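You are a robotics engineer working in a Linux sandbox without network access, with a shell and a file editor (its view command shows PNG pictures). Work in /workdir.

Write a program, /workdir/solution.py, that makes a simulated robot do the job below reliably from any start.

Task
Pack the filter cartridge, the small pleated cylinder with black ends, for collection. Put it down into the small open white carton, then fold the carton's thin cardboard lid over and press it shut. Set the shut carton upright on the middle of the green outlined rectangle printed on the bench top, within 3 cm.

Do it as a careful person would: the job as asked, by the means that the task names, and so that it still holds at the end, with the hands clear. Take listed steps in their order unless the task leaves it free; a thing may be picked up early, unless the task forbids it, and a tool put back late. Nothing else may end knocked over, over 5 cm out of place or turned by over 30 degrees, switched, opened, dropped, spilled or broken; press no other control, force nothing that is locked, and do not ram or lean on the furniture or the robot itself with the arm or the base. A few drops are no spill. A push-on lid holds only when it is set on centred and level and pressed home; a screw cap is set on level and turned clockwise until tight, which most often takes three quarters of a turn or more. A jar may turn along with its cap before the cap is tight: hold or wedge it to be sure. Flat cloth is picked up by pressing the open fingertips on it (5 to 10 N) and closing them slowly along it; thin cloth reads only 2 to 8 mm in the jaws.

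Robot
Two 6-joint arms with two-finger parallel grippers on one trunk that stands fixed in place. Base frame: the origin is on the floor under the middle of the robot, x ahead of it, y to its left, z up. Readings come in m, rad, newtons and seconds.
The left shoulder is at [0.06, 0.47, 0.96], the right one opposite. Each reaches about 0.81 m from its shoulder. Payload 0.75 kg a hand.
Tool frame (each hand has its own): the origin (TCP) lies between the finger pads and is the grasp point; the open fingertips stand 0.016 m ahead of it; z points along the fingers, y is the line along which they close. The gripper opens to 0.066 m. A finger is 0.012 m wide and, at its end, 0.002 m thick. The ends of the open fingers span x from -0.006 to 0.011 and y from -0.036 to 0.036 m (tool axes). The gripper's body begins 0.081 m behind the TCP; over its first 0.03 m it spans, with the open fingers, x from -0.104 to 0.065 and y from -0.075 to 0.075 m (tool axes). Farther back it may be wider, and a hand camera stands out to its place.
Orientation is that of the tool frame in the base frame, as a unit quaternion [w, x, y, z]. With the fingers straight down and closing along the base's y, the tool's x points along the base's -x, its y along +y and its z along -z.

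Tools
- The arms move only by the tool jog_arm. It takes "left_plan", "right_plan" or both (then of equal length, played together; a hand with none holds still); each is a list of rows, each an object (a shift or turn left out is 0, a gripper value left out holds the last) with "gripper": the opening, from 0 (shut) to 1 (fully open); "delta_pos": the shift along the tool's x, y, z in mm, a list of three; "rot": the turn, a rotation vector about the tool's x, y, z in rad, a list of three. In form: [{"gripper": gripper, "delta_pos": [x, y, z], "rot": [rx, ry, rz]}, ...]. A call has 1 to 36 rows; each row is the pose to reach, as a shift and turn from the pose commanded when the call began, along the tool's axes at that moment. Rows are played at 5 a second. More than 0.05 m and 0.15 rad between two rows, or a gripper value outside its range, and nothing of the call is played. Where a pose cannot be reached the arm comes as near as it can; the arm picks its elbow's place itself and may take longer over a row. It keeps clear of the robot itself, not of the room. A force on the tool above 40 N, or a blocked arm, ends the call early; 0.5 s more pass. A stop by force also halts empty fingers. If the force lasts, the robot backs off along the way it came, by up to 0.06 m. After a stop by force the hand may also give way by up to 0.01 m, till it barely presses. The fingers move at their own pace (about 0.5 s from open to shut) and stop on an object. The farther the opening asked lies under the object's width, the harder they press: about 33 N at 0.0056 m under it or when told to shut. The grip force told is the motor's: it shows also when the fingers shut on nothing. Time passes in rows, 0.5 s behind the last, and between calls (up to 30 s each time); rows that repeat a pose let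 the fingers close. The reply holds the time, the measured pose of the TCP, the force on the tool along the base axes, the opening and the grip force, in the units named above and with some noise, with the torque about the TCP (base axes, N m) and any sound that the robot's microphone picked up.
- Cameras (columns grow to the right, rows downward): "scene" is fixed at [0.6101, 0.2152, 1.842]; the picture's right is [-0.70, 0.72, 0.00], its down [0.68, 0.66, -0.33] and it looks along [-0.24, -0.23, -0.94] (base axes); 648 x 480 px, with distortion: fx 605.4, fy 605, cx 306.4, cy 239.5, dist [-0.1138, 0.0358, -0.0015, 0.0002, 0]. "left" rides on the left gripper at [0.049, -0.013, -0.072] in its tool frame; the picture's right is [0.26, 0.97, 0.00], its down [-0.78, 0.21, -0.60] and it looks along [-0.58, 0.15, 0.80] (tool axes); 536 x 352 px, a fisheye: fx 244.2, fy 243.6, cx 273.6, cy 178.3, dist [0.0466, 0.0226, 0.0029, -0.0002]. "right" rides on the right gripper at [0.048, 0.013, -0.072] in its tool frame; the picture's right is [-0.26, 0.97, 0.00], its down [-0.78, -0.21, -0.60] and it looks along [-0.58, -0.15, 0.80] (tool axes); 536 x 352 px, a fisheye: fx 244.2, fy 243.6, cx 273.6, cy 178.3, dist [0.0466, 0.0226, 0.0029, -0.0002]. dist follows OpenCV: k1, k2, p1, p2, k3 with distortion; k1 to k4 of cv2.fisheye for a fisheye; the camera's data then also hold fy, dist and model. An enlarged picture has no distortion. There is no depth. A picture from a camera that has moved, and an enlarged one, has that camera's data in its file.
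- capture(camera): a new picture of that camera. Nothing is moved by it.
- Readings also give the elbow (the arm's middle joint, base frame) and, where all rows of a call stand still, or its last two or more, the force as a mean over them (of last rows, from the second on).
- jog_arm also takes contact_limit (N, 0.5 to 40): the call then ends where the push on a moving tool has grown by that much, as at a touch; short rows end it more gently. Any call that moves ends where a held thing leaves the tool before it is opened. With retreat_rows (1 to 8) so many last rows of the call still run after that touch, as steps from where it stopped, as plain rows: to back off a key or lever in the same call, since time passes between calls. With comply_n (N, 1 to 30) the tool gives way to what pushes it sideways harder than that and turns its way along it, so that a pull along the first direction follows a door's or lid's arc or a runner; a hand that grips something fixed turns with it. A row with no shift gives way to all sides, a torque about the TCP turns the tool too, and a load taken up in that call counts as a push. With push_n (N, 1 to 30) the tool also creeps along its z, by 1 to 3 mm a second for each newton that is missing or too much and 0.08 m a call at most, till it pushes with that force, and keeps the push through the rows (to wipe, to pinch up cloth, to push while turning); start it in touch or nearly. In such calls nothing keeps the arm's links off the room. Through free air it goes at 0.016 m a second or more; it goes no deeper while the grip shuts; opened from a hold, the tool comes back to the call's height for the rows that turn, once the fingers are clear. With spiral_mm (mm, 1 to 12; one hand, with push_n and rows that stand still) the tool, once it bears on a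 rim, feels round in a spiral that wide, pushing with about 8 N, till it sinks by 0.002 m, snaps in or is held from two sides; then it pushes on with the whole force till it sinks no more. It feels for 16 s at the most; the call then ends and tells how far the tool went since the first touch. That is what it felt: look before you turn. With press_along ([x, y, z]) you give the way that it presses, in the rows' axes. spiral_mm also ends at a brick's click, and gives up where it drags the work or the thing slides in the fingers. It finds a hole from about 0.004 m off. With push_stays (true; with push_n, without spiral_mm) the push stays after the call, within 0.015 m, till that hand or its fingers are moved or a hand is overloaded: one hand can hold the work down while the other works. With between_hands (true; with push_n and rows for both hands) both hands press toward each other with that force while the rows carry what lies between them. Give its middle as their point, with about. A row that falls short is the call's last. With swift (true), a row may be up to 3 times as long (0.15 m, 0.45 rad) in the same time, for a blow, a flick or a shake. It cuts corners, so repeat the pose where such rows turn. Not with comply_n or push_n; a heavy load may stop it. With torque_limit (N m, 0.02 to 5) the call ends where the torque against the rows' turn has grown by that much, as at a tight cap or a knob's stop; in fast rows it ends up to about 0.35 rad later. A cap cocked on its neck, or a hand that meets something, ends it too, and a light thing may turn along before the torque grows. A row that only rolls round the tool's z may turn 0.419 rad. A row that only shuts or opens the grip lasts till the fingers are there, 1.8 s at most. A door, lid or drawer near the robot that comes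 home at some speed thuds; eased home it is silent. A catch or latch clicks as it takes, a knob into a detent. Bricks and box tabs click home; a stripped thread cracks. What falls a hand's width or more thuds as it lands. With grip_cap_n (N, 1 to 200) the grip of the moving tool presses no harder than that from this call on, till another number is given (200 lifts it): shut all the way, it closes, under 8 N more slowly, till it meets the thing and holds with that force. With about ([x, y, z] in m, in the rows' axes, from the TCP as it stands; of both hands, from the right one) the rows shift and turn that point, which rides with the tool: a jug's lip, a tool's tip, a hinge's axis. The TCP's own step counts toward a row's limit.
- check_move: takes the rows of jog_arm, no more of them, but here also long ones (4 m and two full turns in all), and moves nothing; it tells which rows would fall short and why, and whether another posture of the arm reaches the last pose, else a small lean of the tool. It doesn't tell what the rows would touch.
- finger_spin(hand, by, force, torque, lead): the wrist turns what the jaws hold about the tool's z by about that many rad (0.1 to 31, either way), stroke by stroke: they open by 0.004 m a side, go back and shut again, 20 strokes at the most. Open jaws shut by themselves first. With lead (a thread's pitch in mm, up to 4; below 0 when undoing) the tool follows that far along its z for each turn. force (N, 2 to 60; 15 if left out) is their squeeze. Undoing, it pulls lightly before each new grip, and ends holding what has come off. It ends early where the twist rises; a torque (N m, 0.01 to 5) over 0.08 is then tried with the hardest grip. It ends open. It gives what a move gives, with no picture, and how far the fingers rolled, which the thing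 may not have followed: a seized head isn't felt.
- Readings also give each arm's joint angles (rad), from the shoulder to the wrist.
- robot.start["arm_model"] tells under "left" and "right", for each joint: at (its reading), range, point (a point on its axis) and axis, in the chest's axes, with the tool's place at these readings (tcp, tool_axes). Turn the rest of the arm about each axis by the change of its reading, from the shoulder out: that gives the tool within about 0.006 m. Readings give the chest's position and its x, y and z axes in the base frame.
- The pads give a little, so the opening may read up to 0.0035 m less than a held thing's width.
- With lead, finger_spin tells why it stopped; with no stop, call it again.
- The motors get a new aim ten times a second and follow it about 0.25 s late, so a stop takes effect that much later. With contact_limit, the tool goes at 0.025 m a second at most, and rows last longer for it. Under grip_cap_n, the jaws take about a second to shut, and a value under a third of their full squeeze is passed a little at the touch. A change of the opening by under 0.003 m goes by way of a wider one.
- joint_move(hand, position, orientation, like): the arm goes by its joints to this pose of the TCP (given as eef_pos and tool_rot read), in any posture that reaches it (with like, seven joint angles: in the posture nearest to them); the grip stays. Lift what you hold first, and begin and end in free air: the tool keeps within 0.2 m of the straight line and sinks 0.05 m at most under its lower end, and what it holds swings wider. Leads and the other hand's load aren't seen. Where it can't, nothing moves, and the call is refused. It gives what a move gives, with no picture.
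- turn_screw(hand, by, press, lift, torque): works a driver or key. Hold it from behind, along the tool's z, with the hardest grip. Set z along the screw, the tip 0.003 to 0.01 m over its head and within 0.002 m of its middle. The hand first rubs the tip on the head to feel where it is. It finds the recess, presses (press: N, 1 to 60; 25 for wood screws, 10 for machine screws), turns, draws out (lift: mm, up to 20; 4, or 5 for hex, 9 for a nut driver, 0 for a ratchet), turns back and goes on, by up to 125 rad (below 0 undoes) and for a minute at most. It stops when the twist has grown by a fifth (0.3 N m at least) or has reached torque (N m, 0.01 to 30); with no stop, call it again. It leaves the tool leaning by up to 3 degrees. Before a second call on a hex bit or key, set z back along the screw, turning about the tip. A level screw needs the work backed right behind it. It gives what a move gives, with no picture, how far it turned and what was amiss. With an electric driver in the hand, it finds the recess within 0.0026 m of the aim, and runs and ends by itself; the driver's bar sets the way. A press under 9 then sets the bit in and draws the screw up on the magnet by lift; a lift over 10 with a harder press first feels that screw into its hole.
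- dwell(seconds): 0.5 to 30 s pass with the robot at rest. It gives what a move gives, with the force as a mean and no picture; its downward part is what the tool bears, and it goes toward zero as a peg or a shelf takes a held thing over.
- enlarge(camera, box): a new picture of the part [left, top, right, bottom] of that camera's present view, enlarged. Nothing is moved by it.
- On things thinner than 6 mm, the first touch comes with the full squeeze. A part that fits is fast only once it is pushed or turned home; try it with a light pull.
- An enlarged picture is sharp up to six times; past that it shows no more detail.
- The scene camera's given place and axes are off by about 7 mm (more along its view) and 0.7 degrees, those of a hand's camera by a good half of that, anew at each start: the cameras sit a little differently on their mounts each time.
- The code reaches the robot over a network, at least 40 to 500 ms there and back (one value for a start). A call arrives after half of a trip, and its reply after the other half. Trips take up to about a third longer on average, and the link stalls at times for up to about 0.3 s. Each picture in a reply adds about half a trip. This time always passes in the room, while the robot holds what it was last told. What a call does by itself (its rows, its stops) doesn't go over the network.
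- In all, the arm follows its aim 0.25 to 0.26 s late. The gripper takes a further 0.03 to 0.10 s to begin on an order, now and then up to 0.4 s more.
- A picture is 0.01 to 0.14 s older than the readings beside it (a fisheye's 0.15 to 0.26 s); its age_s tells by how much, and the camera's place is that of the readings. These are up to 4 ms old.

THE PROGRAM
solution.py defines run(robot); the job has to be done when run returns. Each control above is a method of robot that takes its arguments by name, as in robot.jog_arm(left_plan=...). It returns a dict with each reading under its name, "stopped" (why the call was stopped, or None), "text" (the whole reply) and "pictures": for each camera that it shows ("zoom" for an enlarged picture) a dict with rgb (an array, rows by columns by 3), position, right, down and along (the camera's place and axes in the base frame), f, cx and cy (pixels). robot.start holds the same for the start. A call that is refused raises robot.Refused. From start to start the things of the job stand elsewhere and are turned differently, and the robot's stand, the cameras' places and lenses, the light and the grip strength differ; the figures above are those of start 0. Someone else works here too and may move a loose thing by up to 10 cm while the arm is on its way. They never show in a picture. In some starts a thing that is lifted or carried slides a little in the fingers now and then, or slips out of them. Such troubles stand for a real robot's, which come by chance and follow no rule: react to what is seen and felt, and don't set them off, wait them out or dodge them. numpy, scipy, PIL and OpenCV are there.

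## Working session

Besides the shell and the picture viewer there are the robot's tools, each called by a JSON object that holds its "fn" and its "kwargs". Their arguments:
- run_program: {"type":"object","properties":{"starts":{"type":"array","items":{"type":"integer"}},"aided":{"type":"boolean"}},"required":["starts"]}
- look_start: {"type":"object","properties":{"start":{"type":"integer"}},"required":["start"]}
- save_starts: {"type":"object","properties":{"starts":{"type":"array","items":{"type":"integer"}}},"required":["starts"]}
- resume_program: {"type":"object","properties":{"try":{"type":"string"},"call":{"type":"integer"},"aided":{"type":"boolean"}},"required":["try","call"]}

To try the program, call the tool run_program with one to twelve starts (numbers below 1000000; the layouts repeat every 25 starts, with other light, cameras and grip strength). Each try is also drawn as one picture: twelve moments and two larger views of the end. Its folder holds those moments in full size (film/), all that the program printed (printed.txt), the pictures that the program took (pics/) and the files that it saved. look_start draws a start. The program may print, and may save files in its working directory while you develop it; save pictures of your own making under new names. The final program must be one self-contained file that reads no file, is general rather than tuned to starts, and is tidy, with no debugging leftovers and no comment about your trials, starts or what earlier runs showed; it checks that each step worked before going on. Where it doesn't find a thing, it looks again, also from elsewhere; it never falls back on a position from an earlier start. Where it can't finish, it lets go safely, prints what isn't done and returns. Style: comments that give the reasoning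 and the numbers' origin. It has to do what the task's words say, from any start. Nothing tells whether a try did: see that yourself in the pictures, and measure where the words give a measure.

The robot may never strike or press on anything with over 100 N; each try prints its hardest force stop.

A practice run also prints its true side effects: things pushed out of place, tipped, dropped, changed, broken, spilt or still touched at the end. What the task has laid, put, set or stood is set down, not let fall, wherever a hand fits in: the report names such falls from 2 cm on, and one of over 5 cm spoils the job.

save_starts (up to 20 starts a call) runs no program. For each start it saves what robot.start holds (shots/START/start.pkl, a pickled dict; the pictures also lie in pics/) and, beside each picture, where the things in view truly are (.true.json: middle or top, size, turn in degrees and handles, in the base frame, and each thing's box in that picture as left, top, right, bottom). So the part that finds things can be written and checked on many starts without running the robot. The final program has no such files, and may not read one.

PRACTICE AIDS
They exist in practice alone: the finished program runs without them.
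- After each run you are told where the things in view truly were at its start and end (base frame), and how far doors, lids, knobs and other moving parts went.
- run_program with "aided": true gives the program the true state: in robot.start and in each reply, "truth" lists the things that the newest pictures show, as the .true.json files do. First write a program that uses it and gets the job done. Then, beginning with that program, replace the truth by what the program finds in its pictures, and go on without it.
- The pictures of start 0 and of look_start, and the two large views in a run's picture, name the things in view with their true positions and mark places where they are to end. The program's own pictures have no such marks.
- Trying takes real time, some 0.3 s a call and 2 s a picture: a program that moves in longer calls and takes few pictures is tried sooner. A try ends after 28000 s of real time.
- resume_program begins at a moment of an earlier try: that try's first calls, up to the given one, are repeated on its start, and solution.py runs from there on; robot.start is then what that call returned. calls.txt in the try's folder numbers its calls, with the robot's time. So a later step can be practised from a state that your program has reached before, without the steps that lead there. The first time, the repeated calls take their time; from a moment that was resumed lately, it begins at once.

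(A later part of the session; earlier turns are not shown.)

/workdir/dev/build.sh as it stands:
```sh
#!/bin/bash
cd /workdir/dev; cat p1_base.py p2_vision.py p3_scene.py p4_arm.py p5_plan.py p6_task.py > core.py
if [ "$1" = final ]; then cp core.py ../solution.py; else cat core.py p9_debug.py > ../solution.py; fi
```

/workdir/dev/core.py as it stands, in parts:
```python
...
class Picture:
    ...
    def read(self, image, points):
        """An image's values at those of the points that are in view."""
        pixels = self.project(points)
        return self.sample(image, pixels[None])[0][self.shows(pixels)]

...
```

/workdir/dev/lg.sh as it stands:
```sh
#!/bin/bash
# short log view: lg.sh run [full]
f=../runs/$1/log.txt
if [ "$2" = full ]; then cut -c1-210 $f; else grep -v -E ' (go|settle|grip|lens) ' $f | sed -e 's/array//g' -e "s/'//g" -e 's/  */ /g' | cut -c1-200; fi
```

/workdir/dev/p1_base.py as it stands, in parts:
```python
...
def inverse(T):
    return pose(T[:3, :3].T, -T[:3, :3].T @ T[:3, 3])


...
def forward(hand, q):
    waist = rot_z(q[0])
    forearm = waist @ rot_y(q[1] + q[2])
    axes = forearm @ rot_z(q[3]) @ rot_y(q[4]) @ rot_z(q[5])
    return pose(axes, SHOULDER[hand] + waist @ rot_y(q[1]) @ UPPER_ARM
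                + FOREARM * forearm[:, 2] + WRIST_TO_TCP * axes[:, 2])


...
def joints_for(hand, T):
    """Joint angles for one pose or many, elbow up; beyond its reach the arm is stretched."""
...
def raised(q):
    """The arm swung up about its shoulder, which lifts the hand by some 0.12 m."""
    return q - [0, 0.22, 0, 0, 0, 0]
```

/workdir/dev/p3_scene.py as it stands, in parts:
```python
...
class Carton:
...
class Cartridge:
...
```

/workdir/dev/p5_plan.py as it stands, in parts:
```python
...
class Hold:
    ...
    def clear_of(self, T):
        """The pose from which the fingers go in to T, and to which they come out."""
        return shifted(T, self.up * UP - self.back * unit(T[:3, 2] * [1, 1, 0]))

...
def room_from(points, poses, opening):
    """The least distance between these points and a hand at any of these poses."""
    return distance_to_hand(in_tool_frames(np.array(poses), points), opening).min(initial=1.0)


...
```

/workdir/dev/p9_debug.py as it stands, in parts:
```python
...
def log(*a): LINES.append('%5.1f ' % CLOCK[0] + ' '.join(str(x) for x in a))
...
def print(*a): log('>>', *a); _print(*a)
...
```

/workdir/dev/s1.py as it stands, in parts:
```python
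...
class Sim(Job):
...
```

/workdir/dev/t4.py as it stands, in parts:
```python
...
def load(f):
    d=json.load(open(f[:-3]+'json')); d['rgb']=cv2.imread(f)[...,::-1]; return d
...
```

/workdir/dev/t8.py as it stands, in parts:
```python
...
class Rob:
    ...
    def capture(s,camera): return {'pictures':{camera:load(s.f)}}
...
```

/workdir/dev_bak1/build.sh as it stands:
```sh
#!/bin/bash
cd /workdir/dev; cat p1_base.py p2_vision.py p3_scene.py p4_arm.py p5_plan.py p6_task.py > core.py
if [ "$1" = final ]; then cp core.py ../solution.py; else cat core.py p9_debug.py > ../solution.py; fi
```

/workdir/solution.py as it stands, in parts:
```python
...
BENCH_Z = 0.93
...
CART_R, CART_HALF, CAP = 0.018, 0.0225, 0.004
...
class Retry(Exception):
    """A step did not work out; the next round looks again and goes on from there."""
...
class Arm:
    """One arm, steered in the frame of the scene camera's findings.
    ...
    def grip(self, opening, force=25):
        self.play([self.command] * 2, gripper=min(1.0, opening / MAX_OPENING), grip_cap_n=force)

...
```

View /workdir/pics/a.png

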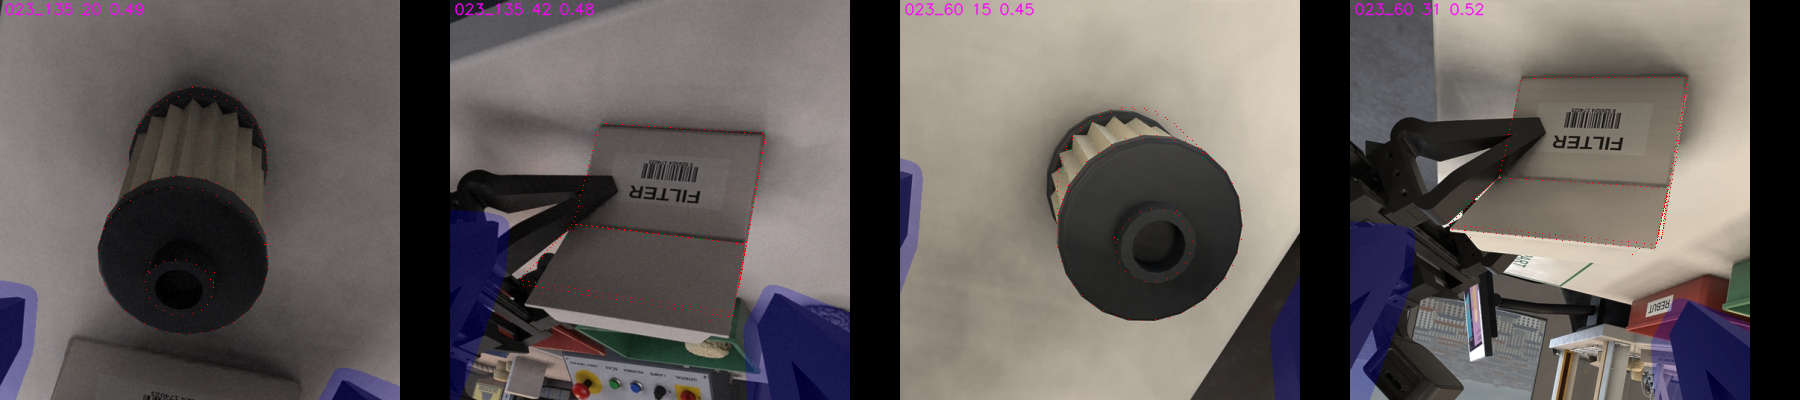

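```bash
cd /workdir/dev; export OMP_NUM_THREADS=1 OPENBLAS_NUM_THREADS=1; cat > t35.py <<'E'
exec(open('s1.py').read().split("if __name__")[0])
_move=Sim.move
def move(s,thing,plan):
    if plan is not None:
        hold,route,goal=plan; grip=inverse(thing.pose)@hold.pose; end=hold.clear_of(goal@grip); q=joints_for(hold.hand,end)
        P=[forward(hold.hand,a) for a in np.linspace(q,raised(q),14)]
        own=(Carton(goal,thing.lid) if thing.name=='carton' else Cartridge(goal)).points
        oth=(s.cartridge if thing.name=='carton' else s.carton).points
        s.log.append('[rise w%.0f own %.0f other %.0f]'%(hold.width*1e3,room_from(own,P,hold.opening)*1e3,room_from(oth,P,hold.opening)*1e3))
    return _move(s,thing,plan)
Sim.move=move
import re
from multiprocessing import Pool
R=Pool(2).map(one,[(s,m) for m in ('','carton') for s in range(25)],1)
L=sorted((int(a),int(b),int(c)) for r in R for a,b,c in re.findall(r'rise w(\d+) own (-?\d+) other (-?\d+)',r[0]))
for w in (2,36,60): print(w,[l[1] for l in L if l[0]==w],sorted(l[2] for l in L if l[0]==w)[:8])
E
python t35.py; ./lg.sh 023_start135 full | awk '$1>50 && $1<70' | cut -c1-160
```

```text
2 [11, 11, 11, 11, 11, 11, 11, 11, 11, 11, 11, 11, 11, 11, 11, 11, 11, 11, 11, 11, 11, 11, 11, 11, 11, 11, 11, 11, 11, 12, 12, 12, 12, 12, 12, 12, 13, 13, 13, 13, 13, 13, 13, 13, 13, 13, 13, 13, 15, 15, 15, 15, 15, 15, 15, 15, 15, 15, 15, 15] [27, 35, 36, 36, 37, 41, 49, 53]
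36 [18, 20] [77, 88]
60 [8, 8, 8, 8, 9, 9] [46, 51, 123, 156, 165, 181]
 51.3 go right at [485.8 -62.4 986.2] err [-1.2 -0.1  0.9] F [2 0 6] op 24.1 
 52.7 grip right at [485.  -61.7 985.7] err [-2.   0.6  0.4] F [-3 -2  4] op 1.8 
 56.5 go right at [ 520.9  -21.4 1003.7] err [0.2 0.7 2. ] F [-12 -18  -3] op 1.8 
 56.5 settle right at [ 520.9  -21.4 1003.7] err [0.2 0.7 2. ] F [-12 -18  -3] op 1.8 
 58.3 go right at [521.3 -19.7 993.6] err [ 0.6  2.4 11.9] F [ 7 10 14] op 1.8 
 60.1 grip right at [520.9 -19.2 993.7] err [ 0.2  2.9 12. ] F [ -8 -10  -5] op 23.8 
 61.9 go right at [ 518.8  -18.9 1014.5] err [-1.9  3.2  0.8] F [-4 -5 -8] op 23.8 
 67.4 grip right at [ 296.8 -470.1 1161.7] err [-3.2 -0.1  1.7] F [8 1 6] op 65.5 
 67.4 fit_lid 6 130 0.53
 67.4 fit_cart 7 bench True 0.64 1.00
 67.4 SURVEY carton [498.6   1.8] 17 130 cart [463.6 159.1] True packed False shut False mark [ 518.2 -219.1] 
 67.4 plan cartridge 125 24 0.1s None
 67.4 plan carton 5 979 0.0s None
 67.4 plan carton 5 1293 0.0s ('right', 'w60', 'tilt 58', 'cost 0.4', 'to', array([500.,  60.]), '15', 'n', 7, 'h 16')
 67.4 >> Moving the carton with the right hand.
```

```bash
cd /workdir/dev; cat > p8_lid.py <<'E'

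class _Lid:
    def __init__(s, robot): s._r = robot; s.last = None
    def __getattr__(s, n):
        f = getattr(s._r, n)
        if n not in ('jog_arm', 'joint_move'): return f
        def g(**k):
            r = f(**k)
            t = s._r.capture(camera='scene').get('truth', [])
            now = [x.get('now') for x in t if x['name'].endswith('lid')]
            if now and now != s.last: log('  ! TRUE LID', n, list(k)[0], now); s.last = now
            return r
        return g
_run2 = run
def run(robot): _run2(_Lid(robot))
E
./build.sh; cat p8_lid.py >> ../solution.py; grep -o '"name": "small white carton lid"[^}]*' ../shots/135/pics/000_scene.true.json | head -2; python -c "
import json; print([t for t in json.load(open('../shots/135/pics/000_scene.true.json'))['things'] if 'lid' in t['name']])"
```

```text
"name": "small white carton lid", "centre": [0.404, -0.034, 1.016], "handles": [[0.388, -0.026, 1.037]], "moves": "turns", "axis": [-0.46, -0.89, 0.0], "pivot": [0.422, -0.043, 0.992], "now": 130.0, "shut_open": [0.0, 150.0], "box": [306, 239, 351, 260]
[{'name': 'small white carton lid', 'centre': [0.404, -0.034, 1.016], 'handles': [[0.388, -0.026, 1.037]], 'moves': 'turns', 'axis': [-0.46, -0.89, 0.0], 'pivot': [0.422, -0.043, 0.992], 'now': 130.0, 'shut_open': [0.0, 150.0], 'box': [306, 239, 351, 260]}]
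```

{"fn": "run_program", "kwargs": {"starts": [135,60], "aided": true}}

```text
start 135: the program ran to its end; ended at 460 s after 407 calls; force stops 0; side effects: none; picture: runs/024_start135/film.png
truly, at the start (base frame, m): filter cartridge middle [0.454, 0.163, 0.955], turned -58.0 degrees; small white carton top [0.449, -0.057, 0.934], turned 62.0 degrees; small white carton lid middle [0.404, -0.034, 1.016], turned to 130.0 degrees (shut 0.0, open 150.0); small white carton middle [0.449, -0.057, 0.96], turned 62.0 degrees; green pick-up mark top [0.515, -0.215, 0.93], turned -90.0 degrees
truly, at the end (base frame, m): small white carton lid middle [0.514, -0.218, 0.992], turned to -0.0 degrees (shut 0.0, open 150.0); small white carton middle [0.512, -0.217, 0.96], turned 60.0 degrees
truly, parts that move: small white carton lid turns from 0 (shut) to 150 (open) degrees: 130 at the start, -0 to 130.2 on the way, -0 at the end; top right drawer slides from 0 (shut) to 380 (open) mm: 0 at the start, 0 to 0 on the way, 0 at the end; second right drawer slides from 0 (shut) to 380 (open) mm: 0 at the start, 0 to 0 on the way, 0 at the end
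Moving the carton with the right hand.
Moving the carton with the right hand.
Moving the cartridge with the left hand.
Moving the carton with the right hand.
Moving the carton with the left hand.
Putting the cartridge in with the left hand.
Moving the carton with the left hand.
Folding the lid over.
Setting the carton on the rectangle.
Done: the shut carton stands 5 mm from the rectangle's middle.

start 60: the program ran to its end; ended at 339 s after 285 calls; force stops 0; side effects: none; picture: runs/024_start60/film.png
truly, at the start (base frame, m): filter cartridge middle [0.454, 0.163, 0.955], turned -58.0 degrees; small white carton top [0.449, -0.057, 0.934], turned 62.0 degrees; small white carton lid middle [0.404, -0.034, 1.016], turned to 130.0 degrees (shut 0.0, open 150.0); small white carton middle [0.449, -0.057, 0.96], turned 62.0 degrees; green pick-up mark top [0.515, -0.215, 0.93], turned -90.0 degrees
truly, at the end (base frame, m): small white carton top [0.513, -0.222, 0.934], turned -2.0 degrees; small white carton lid middle [0.513, -0.224, 0.992], turned to -0.0 degrees (shut 0.0, open 150.0); small white carton middle [0.513, -0.222, 0.96], turned -2.0 degrees; green pick-up mark top [0.515, -0.215, 0.93], turned -90.0 degrees
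truly, parts that move: small white carton lid turns from 0 (shut) to 150 (open) degrees: 130 at the start, -0 to 130 on the way, -0 at the end; top right drawer slides from 0 (shut) to 380 (open) mm: 0 at the start, 0 to 0 on the way, 0 at the end; second right drawer slides from 0 (shut) to 380 (open) mm: 0 at the start, 0 to 0 on the way, 0 at the end
Moving the carton with the right hand.
Moving the carton with the left hand.
Putting the cartridge in with the left hand.
Moving the carton with the left hand.
Folding the lid over.
Setting the carton on the rectangle.
Done: the shut carton stands 11 mm from the rectangle's middle.
```

```bash
cd /workdir/dev; for s in 135 60; do echo == $s; grep -B1 -A1 "TRUE LID" ../runs/024_start$s/log.txt | cut -c1-130 | tr -s ' ' | head -70; done
```

```text
== 135
 0.0 ! TRUE LID joint_move hand [130.0]
 11.4 lens right 0.74 [-1.1 -1.1 5.8]
--
 57.3 go right at [486.5 -63.6 987.1] err [-0.5 -0.9 1.8] F [2 2 7] op 24.1 
 57.3 ! TRUE LID jog_arm right_plan [130.2]
 59.0 grip right at [486.6 -63.7 986.5] err [-0.4 -1. 1.2] F [-6 -3 2] op 2.1 
--
105.3 go right at [464.7 -12.7 971.9] err [ 1. -0.5 3.4] F [ -9 -13 0] op 65.5 
105.3 ! TRUE LID jog_arm right_plan [125.9]
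107.1 grip right at [465.9 -11.8 972.7] err [2.2 0.4 4.2] F [-4 -8 3] op 58.4 
107.1 ! TRUE LID jog_arm right_plan [125.8]
110.5 go right at [464.6 51. 990.1] err [-1.3 0.4 1.4] F [ -9 -22 -2] op 58.4 
110.5 settle right at [464.6 51. 990.1] err [-1.3 0.4 1.4] F [ -9 -22 -2] op 58.4 
110.5 ! TRUE LID jog_arm right_plan [125.7]
112.6 go right at [465. 51.5 972.2] err [-0.9 0.9 3.5] F [2 7 8] op 58.4 
--
201.0 go right at [466. 53.1 973. ] err [-0.7 0.5 4.5] F [-10 -17 0] op 66.1 
201.0 ! TRUE LID jog_arm right_plan [122.4]
202.8 grip right at [466.7 54.3 973.6] err [-0. 1.7 5.1] F [-4 -6 2] op 58.8 
202.8 ! TRUE LID jog_arm right_plan [121.9]
207.4 go right at [487.6 103.5 993.3] err [-1.2 -1.1 3.7] F [-19 -19 -3] op 58.8 
207.4 ! TRUE LID jog_arm right_plan [121.8]
209.2 settle right at [488.8 105. 991. ] err [-0. 0.4 1.4] F [-21 -20 -2] op 58.8 
211.1 go right at [489.8 105. 969. ] err [ 1. 0.4 -0.6] F [2 4 6] op 58.8 
211.1 ! TRUE LID jog_arm right_plan [122.2]
212.7 grip right at [490.7 104. 964.1] err [ 1.9 -0.6 -5.5] F [5 6 5] op 66.1 
--
307.3 go left at [499.9 240.3 974.9] err [0.5 2.2 0.1] F [ 4 -4 9] op 32.5 
307.3 ! TRUE LID jog_arm left_plan [122.3]
309.1 grip left at [499.2 240.9 972.1] err [-0.2 2.8 -2.7] F [ 4 -2 7] op 46.5 
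--
360.4 go left at [509.5 134.5 969.2] err [-1.1 -1. 3.2] F [-1 3 8] op 58.4 
360.4 ! TRUE LID jog_arm left_plan [122.6]
362.2 grip left at [509. 134.2 965.3] err [-1.6 -1.3 -0.7] F [1 1 4] op 66.1 
--
418.3 settle left at [ 394.6 132.1 1040.9] err [ 0.4 -0.8 -0.6] F [-8 9 -2] op 0.0 
418.3 ! TRUE LID jog_arm left_plan [-0.0]
424.3 ! jog_arm None ['heard: click']
== 60
 0.0 ! TRUE LID joint_move hand [130.0]
 11.4 lens right 0.74 [-0.5 -5.3 0.2]
--
 70.0 settle right at [488.9 63.9 984.8] err [-0.8 2.2 -1.4] F [-4 -6 -6] op 58.3 
 70.0 ! TRUE LID jog_arm right_plan [129.4]
 71.9 go right at [487.4 64.6 975.6] err [-2.3 2.9 9.4] F [ 4 8 13] op 58.3 
--
105.2 go left at [472.4 73. 984.9] err [ 0.7 0.1 -4.5] F [ 19 -21 5] op 24.0 
105.2 ! TRUE LID jog_arm left_plan [129.6]
107.3 grip left at [472.1 72.8 982.6] err [ 0.4 -0.1 -6.8] F [ 22 -23 5] op 1.9 
--
116.7 go left at [461.2 298. 983.3] err [0.4 0.4 4.7] F [ 4 -1 14] op 1.9 
116.7 ! TRUE LID jog_arm left_plan [129.5]
118.5 grip left at [460.3 298.4 978.7] err [-0.5 0.8 0.1] F [ 0 -1 5] op 24.0 
--
233.1 settle left at [466.1 80.8 984.9] err [-0.9 -0.7 0. ] F [-10 23 -2] op 58.3 
233.1 ! TRUE LID jog_arm left_plan [129.6]
235.1 go left at [466.5 79.6 970.2] err [-0.5 -1.9 5.3] F [ 1 -4 9] op 58.3 
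--
291.9 go left at [ 457.9 201. 1032.7] err [-1.9 0.5 -1.2] F [ 2 -1 6] op 0.0 
293.7 ! TRUE LID jog_arm left_plan [129.7]
297.4 settle left at [ 459. 200.3 1030.8] err [-0.8 -0.2 -3.1] F [17 -6 2] op 0.0 
297.4 ! TRUE LID jog_arm left_plan [-0.0]
303.5 ! jog_arm None ['heard: click']
```

```bash
cd /workdir/dev; cat > p8_drop.py <<'E'

# practice harness: one made-up mishap per run
_go, _aim_at = Arm.go, Arm.aim_at
MISHAP = {}
def _go2(arm, *poses, **k):
    if MISHAP.get('kind') in ('drop', 'stop') and arm.trail and len(poses) > 5 and arm.hold.width in MISHAP['widths'] and (arm.hold.width != 2 * CART_R or poses[-1][2, 3] > BENCH_Z + 0.1):
        kind = MISHAP.pop('kind'); n = max(2, min(len(poses), int(round(len(poses) * MISHAP['at']))))
        log('  ! MISHAP', kind, n, len(poses))
        _go(arm, *poses[:n], **k)
        if kind == 'drop':
            arm.grip(arm.hold.width + 0.006); arm.grip(0)
        arm.aim, arm.way = arm.q, np.zeros(6)
        raise Retry('made-up ' + kind)
    return _go(arm, *poses, **k)
def _aim2(arm, thing, span, view=None):
    if MISHAP.get('kind') == 'aside' and arm.trail:
        MISHAP.pop('kind'); raise Retry('made-up miss')
    return _aim_at(arm, thing, span, view)
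Arm.go, Arm.aim_at = _go2, _aim2
_run2 = run
def run(robot):
    key = round(robot.start['pictures']['scene']['f'] * 1e3 + robot.start['pictures']['scene']['cx'] * 1e2)
    rng = np.random.default_rng(key)
    MISHAP.update(CASES[key % len(CASES)]); MISHAP.setdefault('at', rng.uniform(*MISHAP.get('range', (0.3, 1))))
    print(str(MISHAP))
    _run2(robot)
E
./build.sh; cat p8_drop.py >> ../solution.py; echo "CASES=[dict(kind='drop',widths=[2*CART_R],range=(0.8,1.0))]" >> ../solution.py; python -c "import ast;ast.parse(open('../solution.py').read())"
```

```text
(no output)
```

{"fn": "run_program", "kwargs": {"starts": [1,7,19,21,22,24], "aided": true}}

```text
start 1: the program ran to its end; ended at 215 s after 143 calls; force stops 0; side effects: none; picture: runs/025_start1/film.png
truly, at the start (base frame, m): filter cartridge middle [0.394, 0.149, 0.955], turned 145.0 degrees; small white carton top [0.299, 0.048, 0.934], turned -74.0 degrees; small white carton lid middle [0.347, 0.062, 1.016], turned to 130.0 degrees (shut 0.0, open 150.0); small white carton middle [0.299, 0.048, 0.96], turned -74.0 degrees; green pick-up mark top [0.365, -0.165, 0.93], turned -90.0 degrees; ash grey dummy cheese middle [0.516, 0.265, 0.947], turned -90.0 degrees; round dummy cheese middle [0.556, 0.135, 0.954], turned -90.0 degrees; pass tray middle [0.546, 0.09, 0.955], turned -90.0 degrees; flat orange dummy cheese middle [0.646, 0.25, 0.944], turned -90.0 degrees; top right drawer middle [0.429, 0.005, 0.798], slid to 0.0 (shut 0.0, open 0.38); undersized dummy cheese middle [0.546, -0.11, 0.947], turned -90.0 degrees
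truly, at the end (base frame, m): small white carton top [0.369, -0.163, 0.934], turned 73.0 degrees; small white carton lid middle [0.371, -0.163, 0.992], turned to -0.0 degrees (shut 0.0, open 150.0); small white carton middle [0.369, -0.163, 0.96], turned 73.0 degrees; green pick-up mark top [0.365, -0.165, 0.93], turned -90.0 degrees; round dummy cheese middle [0.531, 0.54, 0.963], turned -90.0 degrees; wire rack middle [0.581, 0.47, 0.936], turned -89.0 degrees; ash grey dummy cheese middle [0.516, 0.265, 0.947], turned -90.0 degrees; round dummy cheese middle [0.631, 0.535, 0.962], turned -60.0 degrees
truly, parts that move: small white carton lid turns from 0 (shut) to 150 (open) degrees: 130 at the start, -0 to 130.5 on the way, -0 at the end; top right drawer slides from 0 (shut) to 380 (open) mm: 0 at the start, 0 to 0 on the way, 0 at the end; second right drawer slides from 0 (shut) to 380 (open) mm: 0 at the start, 0 to 0 on the way, 0 at the end
{'kind': 'drop', 'widths': [0.036], 'range': (0.8, 1.0), 'at': 0.8005065731932612}
Moving the carton with the left hand.
Putting the cartridge in with the left hand.
Looking again: made-up drop.
Putting the cartridge in with the left hand.
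Folding the lid over.
Setting the carton on the rectangle.
Done: the shut carton stands 8 mm from the rectangle's middle.

start 7: the program ran to its end; ended at 175 s after 115 calls; force stops 0; side effects: none; picture: runs/025_start7/film.png
truly, at the start (base frame, m): filter cartridge middle [0.363, 0.228, 0.955], turned -45.0 degrees; small white carton top [0.38, 0.12, 0.934], turned -24.0 degrees; small white carton lid middle [0.401, 0.166, 1.016], turned to 130.0 degrees (shut 0.0, open 150.0); small white carton middle [0.38, 0.12, 0.96], turned -24.0 degrees; green pick-up mark top [0.365, -0.165, 0.93], turned -90.0 degrees; ash grey dummy cheese middle [0.57, 0.302, 0.947], turned -90.0 degrees; round dummy cheese middle [0.61, 0.172, 0.954], turned -90.0 degrees; pass tray middle [0.6, 0.127, 0.955], turned -90.0 degrees; top right drawer middle [0.429, 0.005, 0.798], slid to 0.0 (shut 0.0, open 0.38)
truly, at the end (base frame, m): small white carton top [0.366, -0.164, 0.934], turned 75.0 degrees; small white carton lid middle [0.368, -0.164, 0.992], turned to -0.0 degrees (shut 0.0, open 150.0); small white carton middle [0.366, -0.164, 0.96], turned 75.0 degrees; green pick-up mark top [0.365, -0.165, 0.93], turned -90.0 degrees; round dummy cheese middle [0.585, 0.577, 0.963], turned -90.0 degrees; ash grey dummy cheese middle [0.57, 0.302, 0.947], turned -90.0 degrees; wire rack middle [0.635, 0.507, 0.936], turned -89.0 degrees; tall white dummy cheese middle [0.56, 0.727, 0.959], turned -90.0 degrees
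truly, parts that move: small white carton lid turns from 0 (shut) to 150 (open) degrees: 130 at the start, -0 to 130.2 on the way, -0 at the end; top right drawer slides from 0 (shut) to 380 (open) mm: 0 at the start, 0 to 0 on the way, 0 at the end; second right drawer slides from 0 (shut) to 380 (open) mm: 0 at the start, 0 to 0 on the way, 0 at the end
{'kind': 'drop', 'widths': [0.036], 'range': (0.8, 1.0), 'at': 0.9448297676045488}
Moving the carton with the left hand.
Putting the cartridge in with the left hand.
Looking again: made-up drop.
Folding the lid over.
Setting the carton on the rectangle.
Done: the shut carton stands 3 mm from the rectangle's middle.

start 19: the program ran to its end; ended at 181 s after 129 calls; force stops 0; side effects: none; picture: runs/025_start19/film.png
truly, at the start (base frame, m): filter cartridge middle [0.347, 0.213, 0.955], turned -59.0 degrees; small white carton top [0.454, 0.11, 0.934], turned -18.0 degrees; small white carton lid middle [0.469, 0.158, 1.016], turned to 130.0 degrees (shut 0.0, open 150.0); small white carton middle [0.454, 0.11, 0.96], turned -18.0 degrees; green pick-up mark top [0.415, -0.215, 0.93], turned -90.0 degrees; ash grey dummy cheese middle [0.581, 0.215, 0.947], turned -90.0 degrees; round dummy cheese middle [0.621, 0.085, 0.954], turned -90.0 degrees; pass tray middle [0.611, 0.04, 0.955], turned -90.0 degrees
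truly, at the end (base frame, m): small white carton top [0.417, -0.213, 0.934], turned 75.0 degrees; small white carton lid middle [0.419, -0.213, 0.992], turned to -0.0 degrees (shut 0.0, open 150.0); small white carton middle [0.417, -0.213, 0.96], turned 75.0 degrees; green pick-up mark top [0.415, -0.215, 0.93], turned -90.0 degrees; round dummy cheese middle [0.596, 0.49, 0.963], turned -90.0 degrees; tall white dummy cheese middle [0.571, 0.64, 0.959], turned -90.0 degrees; wire rack middle [0.646, 0.42, 0.936], turned -89.0 degrees; ash grey dummy cheese middle [0.581, 0.215, 0.947], turned -90.0 degrees; round dummy cheese middle [0.696, 0.485, 0.962], turned -60.0 degrees
truly, parts that move: small white carton lid turns from 0 (shut) to 150 (open) degrees: 130 at the start, -0 to 130.1 on the way, -0 at the end; top right drawer slides from 0 (shut) to 380 (open) mm: 0 at the start, 0 to 0 on the way, 0 at the end; second right drawer slides from 0 (shut) to 380 (open) mm: 0 at the start, 0 to 0 on the way, 0 at the end
{'kind': 'drop', 'widths': [0.036], 'range': (0.8, 1.0), 'at': 0.9632385060774905}
Moving the carton with the left hand.
Putting the cartridge in with the left hand.
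Looking again: made-up drop.
Folding the lid over.
Setting the carton on the rectangle.
Done: the shut carton stands 6 mm from the rectangle's middle.

start 21: the program ran to its end; ended at 235 s after 158 calls; force stops 0; side effects: none; picture: runs/025_start21/film.png
truly, at the start (base frame, m): filter cartridge middle [0.28, 0.019, 0.955], turned 35.0 degrees; small white carton top [0.418, 0.078, 0.934], turned 119.0 degrees; small white carton lid middle [0.374, 0.054, 1.016], turned to 130.0 degrees (shut 0.0, open 150.0); small white carton middle [0.418, 0.078, 0.96], turned 119.0 degrees; green pick-up mark top [0.365, -0.165, 0.93], turned -90.0 degrees; ash grey dummy cheese middle [0.57, 0.24, 0.947], turned -90.0 degrees; round dummy cheese middle [0.61, 0.11, 0.954], turned -90.0 degrees; pass tray middle [0.6, 0.065, 0.955], turned -90.0 degrees; undersized dummy cheese middle [0.6, -0.135, 0.947], turned -90.0 degrees; top right drawer middle [0.429, 0.005, 0.798], slid to 0.0 (shut 0.0, open 0.38); reject tray middle [0.6, -0.175, 0.955], turned -90.0 degrees
truly, at the end (base frame, m): small white carton top [0.372, -0.164, 0.934], turned 1.0 degrees; small white carton lid middle [0.372, -0.166, 0.992], turned to -0.0 degrees (shut 0.0, open 150.0); small white carton middle [0.372, -0.164, 0.96], turned 1.0 degrees; green pick-up mark top [0.365, -0.165, 0.93], turned -90.0 degrees; wire rack middle [0.635, 0.445, 0.936], turned -89.0 degrees; ash grey dummy cheese middle [0.57, 0.24, 0.947], turned -90.0 degrees
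truly, parts that move: small white carton lid turns from 0 (shut) to 150 (open) degrees: 130 at the start, -0 to 130.1 on the way, -0 at the end; top right drawer slides from 0 (shut) to 380 (open) mm: 0 at the start, 0 to 0 on the way, 0 at the end; second right drawer slides from 0 (shut) to 380 (open) mm: 0 at the start, 0 to 0 on the way, 0 at the end
{'kind': 'drop', 'widths': [0.036], 'range': (0.8, 1.0), 'at': 0.8435813427897201}
Moving the carton with the left hand.
Looking again: the left hand does not find the carton where it was.
Moving the carton with the left hand.
Putting the cartridge in with the left hand.
Looking again: made-up drop.
Putting the cartridge in with the left hand.
Folding the lid over.
Setting the carton on the rectangle.
Done: the shut carton stands 7 mm from the rectangle's middle.

start 22: the program ran to its end; ended at 202 s after 141 calls; force stops 0; side effects: none; picture: runs/025_start22/film.png
truly, at the start (base frame, m): filter cartridge middle [0.332, 0.224, 0.955], turned 24.0 degrees; small white carton top [0.383, -0.048, 0.934], turned -135.0 degrees; small white carton lid middle [0.419, -0.083, 1.016], turned to 130.0 degrees (shut 0.0, open 150.0); small white carton middle [0.383, -0.048, 0.96], turned -135.0 degrees; green pick-up mark top [0.415, -0.115, 0.93], turned -90.0 degrees; top right drawer middle [0.479, 0.055, 0.798], slid to 0.0 (shut 0.0, open 0.38); pass tray middle [0.65, 0.109, 0.955], turned -90.0 degrees; round dummy cheese middle [0.66, 0.154, 0.954], turned -90.0 degrees; ash grey dummy cheese middle [0.62, 0.284, 0.947], turned -90.0 degrees; reject tray middle [0.65, -0.131, 0.955], turned -90.0 degrees; undersized dummy cheese middle [0.65, -0.091, 0.947], turned -90.0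 degrees
truly, at the end (base frame, m): small white carton top [0.415, -0.112, 0.934], turned 91.0 degrees; small white carton lid middle [0.417, -0.112, 0.992], turned to -0.0 degrees (shut 0.0, open 150.0); small white carton middle [0.415, -0.112, 0.96], turned 91.0 degrees; green pick-up mark top [0.415, -0.115, 0.93], turned -90.0 degrees; round dummy cheese middle [0.635, 0.559, 0.963], turned -90.0 degrees; ash grey dummy cheese middle [0.62, 0.284, 0.947], turned -90.0 degrees; tall white dummy cheese middle [0.61, 0.709, 0.959], turned -90.0 degrees; wire rack middle [0.685, 0.489, 0.936], turned -89.0 degrees
truly, parts that move: small white carton lid turns from 0 (shut) to 150 (open) degrees: 130 at the start, -0 to 132.8 on the way, -0 at the end; top right drawer slides from 0 (shut) to 380 (open) mm: 0 at the start, 0 to 0 on the way, 0 at the end; second right drawer slides from 0 (shut) to 380 (open) mm: 0 at the start, 0 to 0 on the way, 0 at the end
{'kind': 'drop', 'widths': [0.036], 'range': (0.8, 1.0), 'at': 0.8435813427897201}
Moving the carton with the left hand.
Putting the cartridge in with the left hand.
Looking again: made-up drop.
Putting the cartridge in with the left hand.
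Folding the lid over.
Setting the carton on the rectangle.
Done: the shut carton stands 2 mm from the rectangle's middle.

start 24: the program ran to its end; ended at 257 s after 149 calls; force stops 0; side effects: none; picture: runs/025_start24/film.png
truly, at the start (base frame, m): filter cartridge middle [0.341, 0.195, 0.955], turned -159.0 degrees; small white carton top [0.351, -0.015, 0.934], turned -175.0 degrees; small white carton lid middle [0.355, -0.065, 1.016], turned to 130.0 degrees (shut 0.0, open 150.0); small white carton middle [0.351, -0.015, 0.96], turned -175.0 degrees; green pick-up mark top [0.415, -0.115, 0.93], turned -90.0 degrees; pass tray middle [0.597, 0.14, 0.955], turned -90.0 degrees; reject tray middle [0.597, -0.1, 0.955], turned -90.0 degrees; undersized dummy cheese middle [0.597, -0.06, 0.947], turned -90.0 degrees; round dummy cheese middle [0.607, 0.185, 0.954], turned -90.0 degrees; top right drawer middle [0.479, 0.055, 0.798], slid to 0.0 (shut 0.0, open 0.38); ash grey dummy cheese middle [0.567, 0.315, 0.947], turned -90.0 degrees
truly, at the end (base frame, m): small white carton top [0.416, -0.118, 0.934], turned 76.0 degrees; small white carton lid middle [0.418, -0.119, 0.992], turned to -0.0 degrees (shut 0.0, open 150.0); small white carton middle [0.416, -0.118, 0.96], turned 76.0 degrees; green pick-up mark top [0.415, -0.115, 0.93], turned -90.0 degrees; round dummy cheese middle [0.582, 0.59, 0.963], turned -90.0 degrees; ash grey dummy cheese middle [0.567, 0.315, 0.947], turned -90.0 degrees; wire rack middle [0.632, 0.52, 0.936], turned -89.0 degrees
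truly, parts that move: small white carton lid turns from 0 (shut) to 150 (open) degrees: 130 at the start, -0 to 133.1 on the way, -0 at the end; top right drawer slides from 0 (shut) to 380 (open) mm: 0 at the start, 0 to 0 on the way, 0 at the end; second right drawer slides from 0 (shut) to 380 (open) mm: 0 at the start, 0 to 0 on the way, 0 at the end
{'kind': 'drop', 'widths': [0.036], 'range': (0.8, 1.0), 'at': 0.8435813427897201}
Moving the carton with the left hand.
Putting the cartridge in with the left hand.
Looking again: made-up drop.
Putting the cartridge in with the left hand.
Looking again: the carton came up with the fingers.
Folding the lid over.
Setting the carton on the rectangle.
Done: the shut carton stands 3 mm from the rectangle's middle.
```

```bash
cd /workdir/dev; ls; ./lg.sh 025_start24 full | head -250
```

```text
arm0.py
bak
build.sh
c1.py
cam0.py
core.py
d1.py
dm.py
dm2.py
dm3.py
e2.py
e3.py
e4.py
e5.py
e5x.py
e6.py
e7.py
ev.sh
f1.py
f2.py
f3.py
fl.pkl
kin0.py
lg.sh
mont.py
p1_base.py
p2_vision.py
p3_scene.py
p4_arm.py
p5_plan.py
p6_task.py
p8_drop.py
p8_lay.py
p8_lid.py
p9_debug.py
pr.sh
r1.py
s1.py
sub.py
t1.py
t10.py
t11.pkl
t11.py
t12.py
t13.py
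t14.py
t15.py
t16.py
t17.py
t18.py
t19.py
t2.py
t20.py
t21.py
t22.py
t23.py
t24.py
t25.py
t26.py
t27.pkl
t27.py
t28.py
t29.py
t3.py
t30.py
t31.pkl
t31.py
t32.pkl
t32.py
t33.pkl
t33.py
t34.py
t35.py
t4.py
t5.py
t6.py
t7.py
t8.py
t9.py
v1.py
v2.py
v3.py
v4.py
v5.py
v6.py
v7.py
v8.py
  0.0 >> {'kind': 'drop', 'widths': [0.036], 'range': (0.8, 1.0), 'at': 0.8435813427897201}
 10.0 lens right 0.71 [ 0.  -0.5  0.6]
 10.0 aim 0 right rectangle True 0.80 d [-13.    6.5  -0.1] shift [ 0.  -4.1 -2. ] twist [-0.7 -3.8  0.2]
 15.9 BEARINGS [ 419.6 -118.4  930. ] corr [-0.   4.1 -3.1]
 15.9 fit_lid 1 130 0.67
 15.9 fit_cart 2 bench True 0.59 1.00
 15.9 SURVEY carton [354.3 -17.2] -176 130 cart [349.1 193. ] True packed False shut False mark [ 419.6 -118.4] {'tridge': ([0.341, 0.195, 0.955], -159.0, 0), 'on lid': 130.0, 'carton': ([0.351, -0.015, 0.96], 
 15.9 plan cartridge 162 24 0.4s None
 15.9 plan carton 54 13 0.1s ('left', 'w2', 'tilt 30', 'cost 0.2', 'to', array([400.,  80.]), '90', 'n', 13, 'h 16')
 15.9 >> Moving the carton with the left hand.
 35.8 lens left 0.63 [ 4.7 -1.5 -1.4]
 35.8 aim 3 left carton True 0.56 d [-11.    3.8  -9.2] shift [ 5.2 -5.2  7.1] twist [ 1.2 -2.2 -1.7]
 40.4 grip left at [ 286.6   -0.6 1089. ] err [-0.5 -2.  -0.2] F [ 1 -1  2] op 23.8 
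 42.6 go left at [ 344.    11.5 1016. ] err [-0.2  0.4 -3.9] F [ 0 -4  7] op 23.8 
 42.6 settle left at [ 344.    11.5 1016. ] err [-0.2  0.4 -3.9] F [ 0 -4  7] op 23.8 
 43.9 aim 4 left carton True 0.48 d [0.1 1.  1.5] shift [ 5.  -5.5  5.2] twist [ 0.8 -2.7 -2.8]
 46.2 go left at [ 344.9   11.1 1015.4] err [ 0.7  0.  -4.4] F [-10  23  -7] op 23.8 
 47.6 settle left at [ 344.6   10.3 1018.6] err [ 0.4 -0.8 -1.2] F [-3  8 -3] op 23.8 
 48.9 aim 5 left carton True 0.50 d [-0.1 -0.3 -0.3] shift [ 5.  -5.3  5.5] twist [ 0.8 -2.8 -2.7]
 52.0 go left at [343.4  10.2 987.8] err [-0.8 -0.9 -0. ] F [ 2 -5  7] op 23.8 
 53.7 grip left at [343.4  10.  986.1] err [-0.8 -1.1 -1.7] F [ 3 -7  9] op 2.0 
 58.9 go left at [ 427.1   90.3 1004.4] err [-0.8  1.3  2.3] F [-16  12  -5] op 2.0 
 58.9 settle left at [ 427.1   90.3 1004.4] err [-0.8  1.3  2.3] F [-16  12  -5] op 2.0 
 60.7 go left at [431.7  87.5 994.3] err [ 3.8 -1.5 12.2] F [11 -6 20] op 2.0 
 62.1 grip left at [431.2  88.9 983. ] err [ 3.3 -0.1  0.9] F [3 0 6] op 23.8 
 63.9 go left at [ 430.3   89.5 1011.9] err [ 2.4  0.5 -2.2] F [ -1   1 -10] op 23.8 
 69.2 grip left at [ 296.4  470.9 1162. ] err [-3.6  0.9  2. ] F [ 8 -1  4] op 65.9 
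 69.2 fit_lid 6 130 0.67
 69.2 fit_cart 7 bench True 0.60 1.00
 69.2 SURVEY carton [402.7  78.9] 90 130 cart [349.1 193.1] True packed False shut False mark [ 419.6 -118.4] {'tridge': ([0.341, 0.195, 0.955], -159.0, 0), 'on lid': 130.1, 'carton': ([0.396, 0.081, 0.96], 91.
 69.2 plan cartridge 100 24 1.1s ('left', 'w36', 'tilt -15', 'cost 0.2', 'to', array([402.7,  78.9]), '-210', 'n', 27, 'h 16')
 69.2 >> Putting the cartridge in with the left hand.
 78.7 aim 8 left cartridge True 0.72 d [-13.9  -3.3   1.7] shift [ 9.5 -2.2  0.2] twist [ 2.2 -1.7  0. ]
 81.9 go left at [ 352.8  192.  1010.1] err [ 1.2 -2.5 -0.1] F [ 17 -12   4] op 65.9 
 81.9 settle left at [ 352.8  192.  1010.1] err [ 1.2 -2.5 -0.1] F [ 17 -12   4] op 65.9 
 83.1 aim 9 left cartridge True 0.72 d [ 0.3 -0.6  1.1] shift [ 9.  -1.9 -0.9] twist [ 2.4 -2.   0. ]
 86.2 go left at [350.9 192.9 974. ] err [-0.8 -1.6 -0.2] F [ 2 -2  8] op 65.9 
 88.4 grip left at [350.8 192.8 972.3] err [-0.9 -1.7 -1.9] F [-3  1  4] op 32.8 
 88.4   ! MISHAP drop 23 27
 98.2 go left at [ 432.8  133.4 1043.8] err [-0.6 -1.8 -6.1] F [ 17 -18   6] op 32.8 
 99.4 grip left at [ 432.3  132.9 1043.9] err [-1.1 -2.3 -6. ] F [ 7 -7 -1] op 41.7 
101.8 grip left at [ 431.2  132.7 1044.2] err [-2.2 -2.5 -5.7] F [ 6 -6 -3] op 0.0 
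101.8 >> Looking again: made-up drop.
104.9 grip left at [ 431.2  132.6 1045. ] err [ 0.  -0.1  0.8] F [ 10 -11   3] op 41.3 
107.4 go left at [ 432.1  132.5 1103. ] err [ 0.9 -0.2 -1.2] F [-21  22 -17] op 41.3 
113.1 grip left at [ 298.8  469.3 1162.2] err [-1.2 -0.7  2.2] F [13 -1 11] op 65.9 
113.1 fit_lid 10 130 0.67
113.1 fit_cart 11 bench True 0.00 0.00
113.1 fit_cart 12 bench True 0.67 1.00
113.1 SURVEY carton [397.6  70.2] 87 130 cart [434.5 131.2] True packed False shut False mark [ 419.6 -118.4] {'tridge': ([0.427, 0.133, 0.955], 38.0, 0), 'on lid': 130.1, 'carton': ([0.391, 0.072, 0.96], 88.0,
113.1 plan cartridge 9 24 0.0s ('left', 'w36', 'tilt -15', 'cost 1.2', 'to', array([397.6,  70.2]), '-63', 'n', 17, 'h 16')
113.1 >> Putting the cartridge in with the left hand.
122.3 aim 13 left cartridge True 0.70 d [-14.8  -1.1  -6.6] shift [ 8.3 -3.1  5.1] twist [ 1.6 -2.4  0. ]
125.5 go left at [ 431.6  129.6 1006.2] err [-1.5  0.9 -4. ] F [-4  5  3] op 65.9 
128.3 settle left at [ 434.3  127.9 1008.2] err [ 1.2 -0.8 -2. ] F [ 7 -7  0] op 65.9 
129.6 aim 14 left cartridge True 0.74 d [-1.   0.1  1.3] shift [ 9.5 -3.5  3.8] twist [ 1.8 -2.2 -0. ]
132.6 go left at [432.2 127.2 968.8] err [-0.8 -1.5 -5.4] F [ 20 -20   4] op 65.9 
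134.9 grip left at [431.  126.7 966.9] err [-2.  -2.  -7.3] F [ 16 -15   2] op 32.8 
141.5 go left at [ 391.5   70.1 1045.5] err [-0.4 -1.2 -1.4] F [-14  19 -10] op 32.8 
141.5 settle left at [ 391.5   70.1 1045.5] err [-0.4 -1.2 -1.4] F [-14  19 -10] op 32.8 
142.7 in_hand 15 0.60 [-0.6 -1.  -1. ] [-0.3  0.1  0.9]
142.7 aim 16 left carton True 0.66 d [ 0.4 -8.1  1.9] shift [9.5 4.4 2. ] twist [ 2.  -2.1 -1.4]
145.6 go left at [ 392.    70.4 1037.5] err [-0.7  0.1 -1.7] F [-13  21  -9] op 32.8 
145.6 settle left at [ 392.    70.4 1037.5] err [-0.7  0.1 -1.7] F [-13  21  -9] op 32.8 
146.8 in_hand 17 0.61 [-0.7 -1.  -1. ] [-0.3  0.   1.1]
146.8 aim 18 left carton True 0.65 d [ 0.3  8.  -0.3] shift [ 8.7 -3.4  2.3] twist [ 1.9 -2.4 -1.4]
149.6 go left at [ 393.6   69.  1031.7] err [ 0.8 -1.3 -7.4] F [ 16 -23   8] op 32.8 
152.8 go left at [396.5  71.8 969. ] err [3.7 1.5 0.9] F [  8 -12  15] op 32.8 
159.0 grip left at [396.5  72.1 968.2] err [3.7 1.8 0.1] F [ 4 -6 13] op 41.3 
160.9 grip left at [395.5  71.8 964.9] err [ 2.7  1.5 -3.2] F [-1  0  5] op 38.2 
163.8 go left at [ 393.8   71.1 1025.4] err [ 1.   0.8 -2.7] F [-2  1 -4] op 38.2 
169.8 grip left at [ 393.7   70.7 1026.6] err [ 0.9  0.4 -1.5] F [ 3 -4 -1] op 39.0 
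172.6 go left at [394.3  71.6 967.8] err [ 1.5  1.3 -2.3] F [ 2 -4  6] op 39.0 
172.6 >> Looking again: the carton came up with the fingers.
174.6 grip left at [394.1  71.8 964.3] err [ 1.3  1.5 -5.8] F [-5  6 -1] op 37.8 
177.0 go left at [ 393.2   71.1 1023.8] err [ 0.4  0.8 -6.3] F [-6  8 -8] op 36.7 
183.0 grip left at [ 296.2  470.1 1162.1] err [-3.8  0.1  2.1] F [12 -1 13] op 65.9 
183.0 fit_lid 19 135 0.66
183.0 fit_cart 20 inside True 0.55 0.29
183.0 SURVEY carton [390.7  70.6] 85 135 cart [393.   70.9] True packed True shut False mark [ 419.6 -118.4] {'tridge': ([0.387, 0.073, 0.959], -30.0, 0), 'on lid': 133.0, 'carton': ([0.385, 0.072, 0.96], 86.0,
183.0 >> Folding the lid over.
190.8 aim 21 right carton True 0.63 d [-10.8  -0.5   0.6] shift [ 2.1  1.  -0.3] twist [-0.2 -3.1 -0.4]
194.4 go right at [386.   -3.3 974. ] err [ 1.  -3.6 -0.5] F [3 1 6] op 65.9 
197.2 settle right at [385.3   1.3 973.6] err [ 0.3  1.  -0.9] F [-13 -12   0] op 65.9 
198.6 aim 22 right carton True 0.67 d [ 5.1 -0.7  3.4] shift [-0.5  2.3 -2.3] twist [-1.2 -2.4  1.4]
200.8 go right at [384.8   2.5 968.8] err [-0.2  2.2 -5.7] F [14 12 -3] op 65.9 
204.9 settle right at [386.3   1.  976.3] err [1.3 0.7 1.8] F [ 5  4 -6] op 65.9 
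206.2 aim 23 right carton True 0.69 d [-0.5  0.1  0.4] shift [-0.9  2.5 -2.3] twist [-1.7 -2.3  0.6]
209.3 go right at [387.7  33.4 972.4] err [-0.   0.2  3.9] F [-11 -14   0] op 65.9 
210.9 grip right at [388.1  34.7 972.6] err [0.4 1.5 4.1] F [-12 -12   2] op 58.1 
216.7 aim 24 left carton True 0.61 d [-13.1  13.8 -13.2] shift [ 2.7 -5.9  1.4] twist [-0.  -4.6 -3.1]
220.8 grip left at [ 239.3   99.6 1068.8] err [-1.8 -0.7 -4.7] F [-2  3  1] op 0.0 
222.4 go left at [ 274.9   87.3 1030. ] err [-1.4  0.2  0.4] F [-5 14 -3] op 0.0 
222.4 settle left at [ 274.9   87.3 1030. ] err [-1.4  0.2  0.4] F [-5 14 -3] op 0.0 
228.6   ! jog_arm None ['heard: click']
228.6 go left at [ 400.3   77.3 1008.9] err [0.  0.2 2.6] F [-1 -5 10] op 0.0 click
230.2 go left at [ 402.5   76.4 1008.4] err [ 2.2 -0.7 14.1] F [ 1 -5 20] op 0.0 click
232.0 go left at [ 400.9   77.5 1039.8] err [ 0.6  0.4 -1.5] F [ 1  0 -9] op 0.0 click
233.4 fit_lid 25 0 0.00
240.2 grip left at [ 298.3  469.6 1164.5] err [-1.7 -0.4  4.5] F [ 3  0 -6] op 65.9 click
240.2 plan carton 1 24 0.0s ('right', 'w60', 'tilt 58', 'cost 0.4', 'to', array([ 419.6, -118.4]), '75', 'n', 14, 'h 16')
240.2 >> Setting the carton on the rectangle.
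246.0 go right at [ 410.3 -153.3  990.1] err [-0.3 -0.   1.5] F [14  9 -4] op 58.1 
246.0 settle right at [ 410.3 -153.3  990.1] err [-0.3 -0.   1.5] F [14  9 -4] op 58.1 
247.5 go right at [ 412.4 -155.1  975.1] err [ 1.8 -1.8  6.5] F [2 0 7] op 58.1 
249.2 grip right at [ 412.3 -155.2  973.1] err [ 1.7 -1.9  4.5] F [1 0 5] op 65.9 
251.0 go right at [ 402.2 -186.3  977.9] err [ 0.4 -1.2  3.3] F [13  7 -5] op 65.9 
255.6 fit_lid 26 0 0.66
255.6 SURVEY carton [ 421.2 -120.6] 75 0 cart [ 421.2 -120.6] True packed True shut True mark [ 419.6 -118.4] {'tridge': ([0.418, -0.118, 0.959], -41.0, 0), 'on lid': -0.0, 'carton': ([0.416, -0.118, 0.96], 76.
255.6 >> Done: the shut carton stands 3 mm from the rectangle's middle.
```

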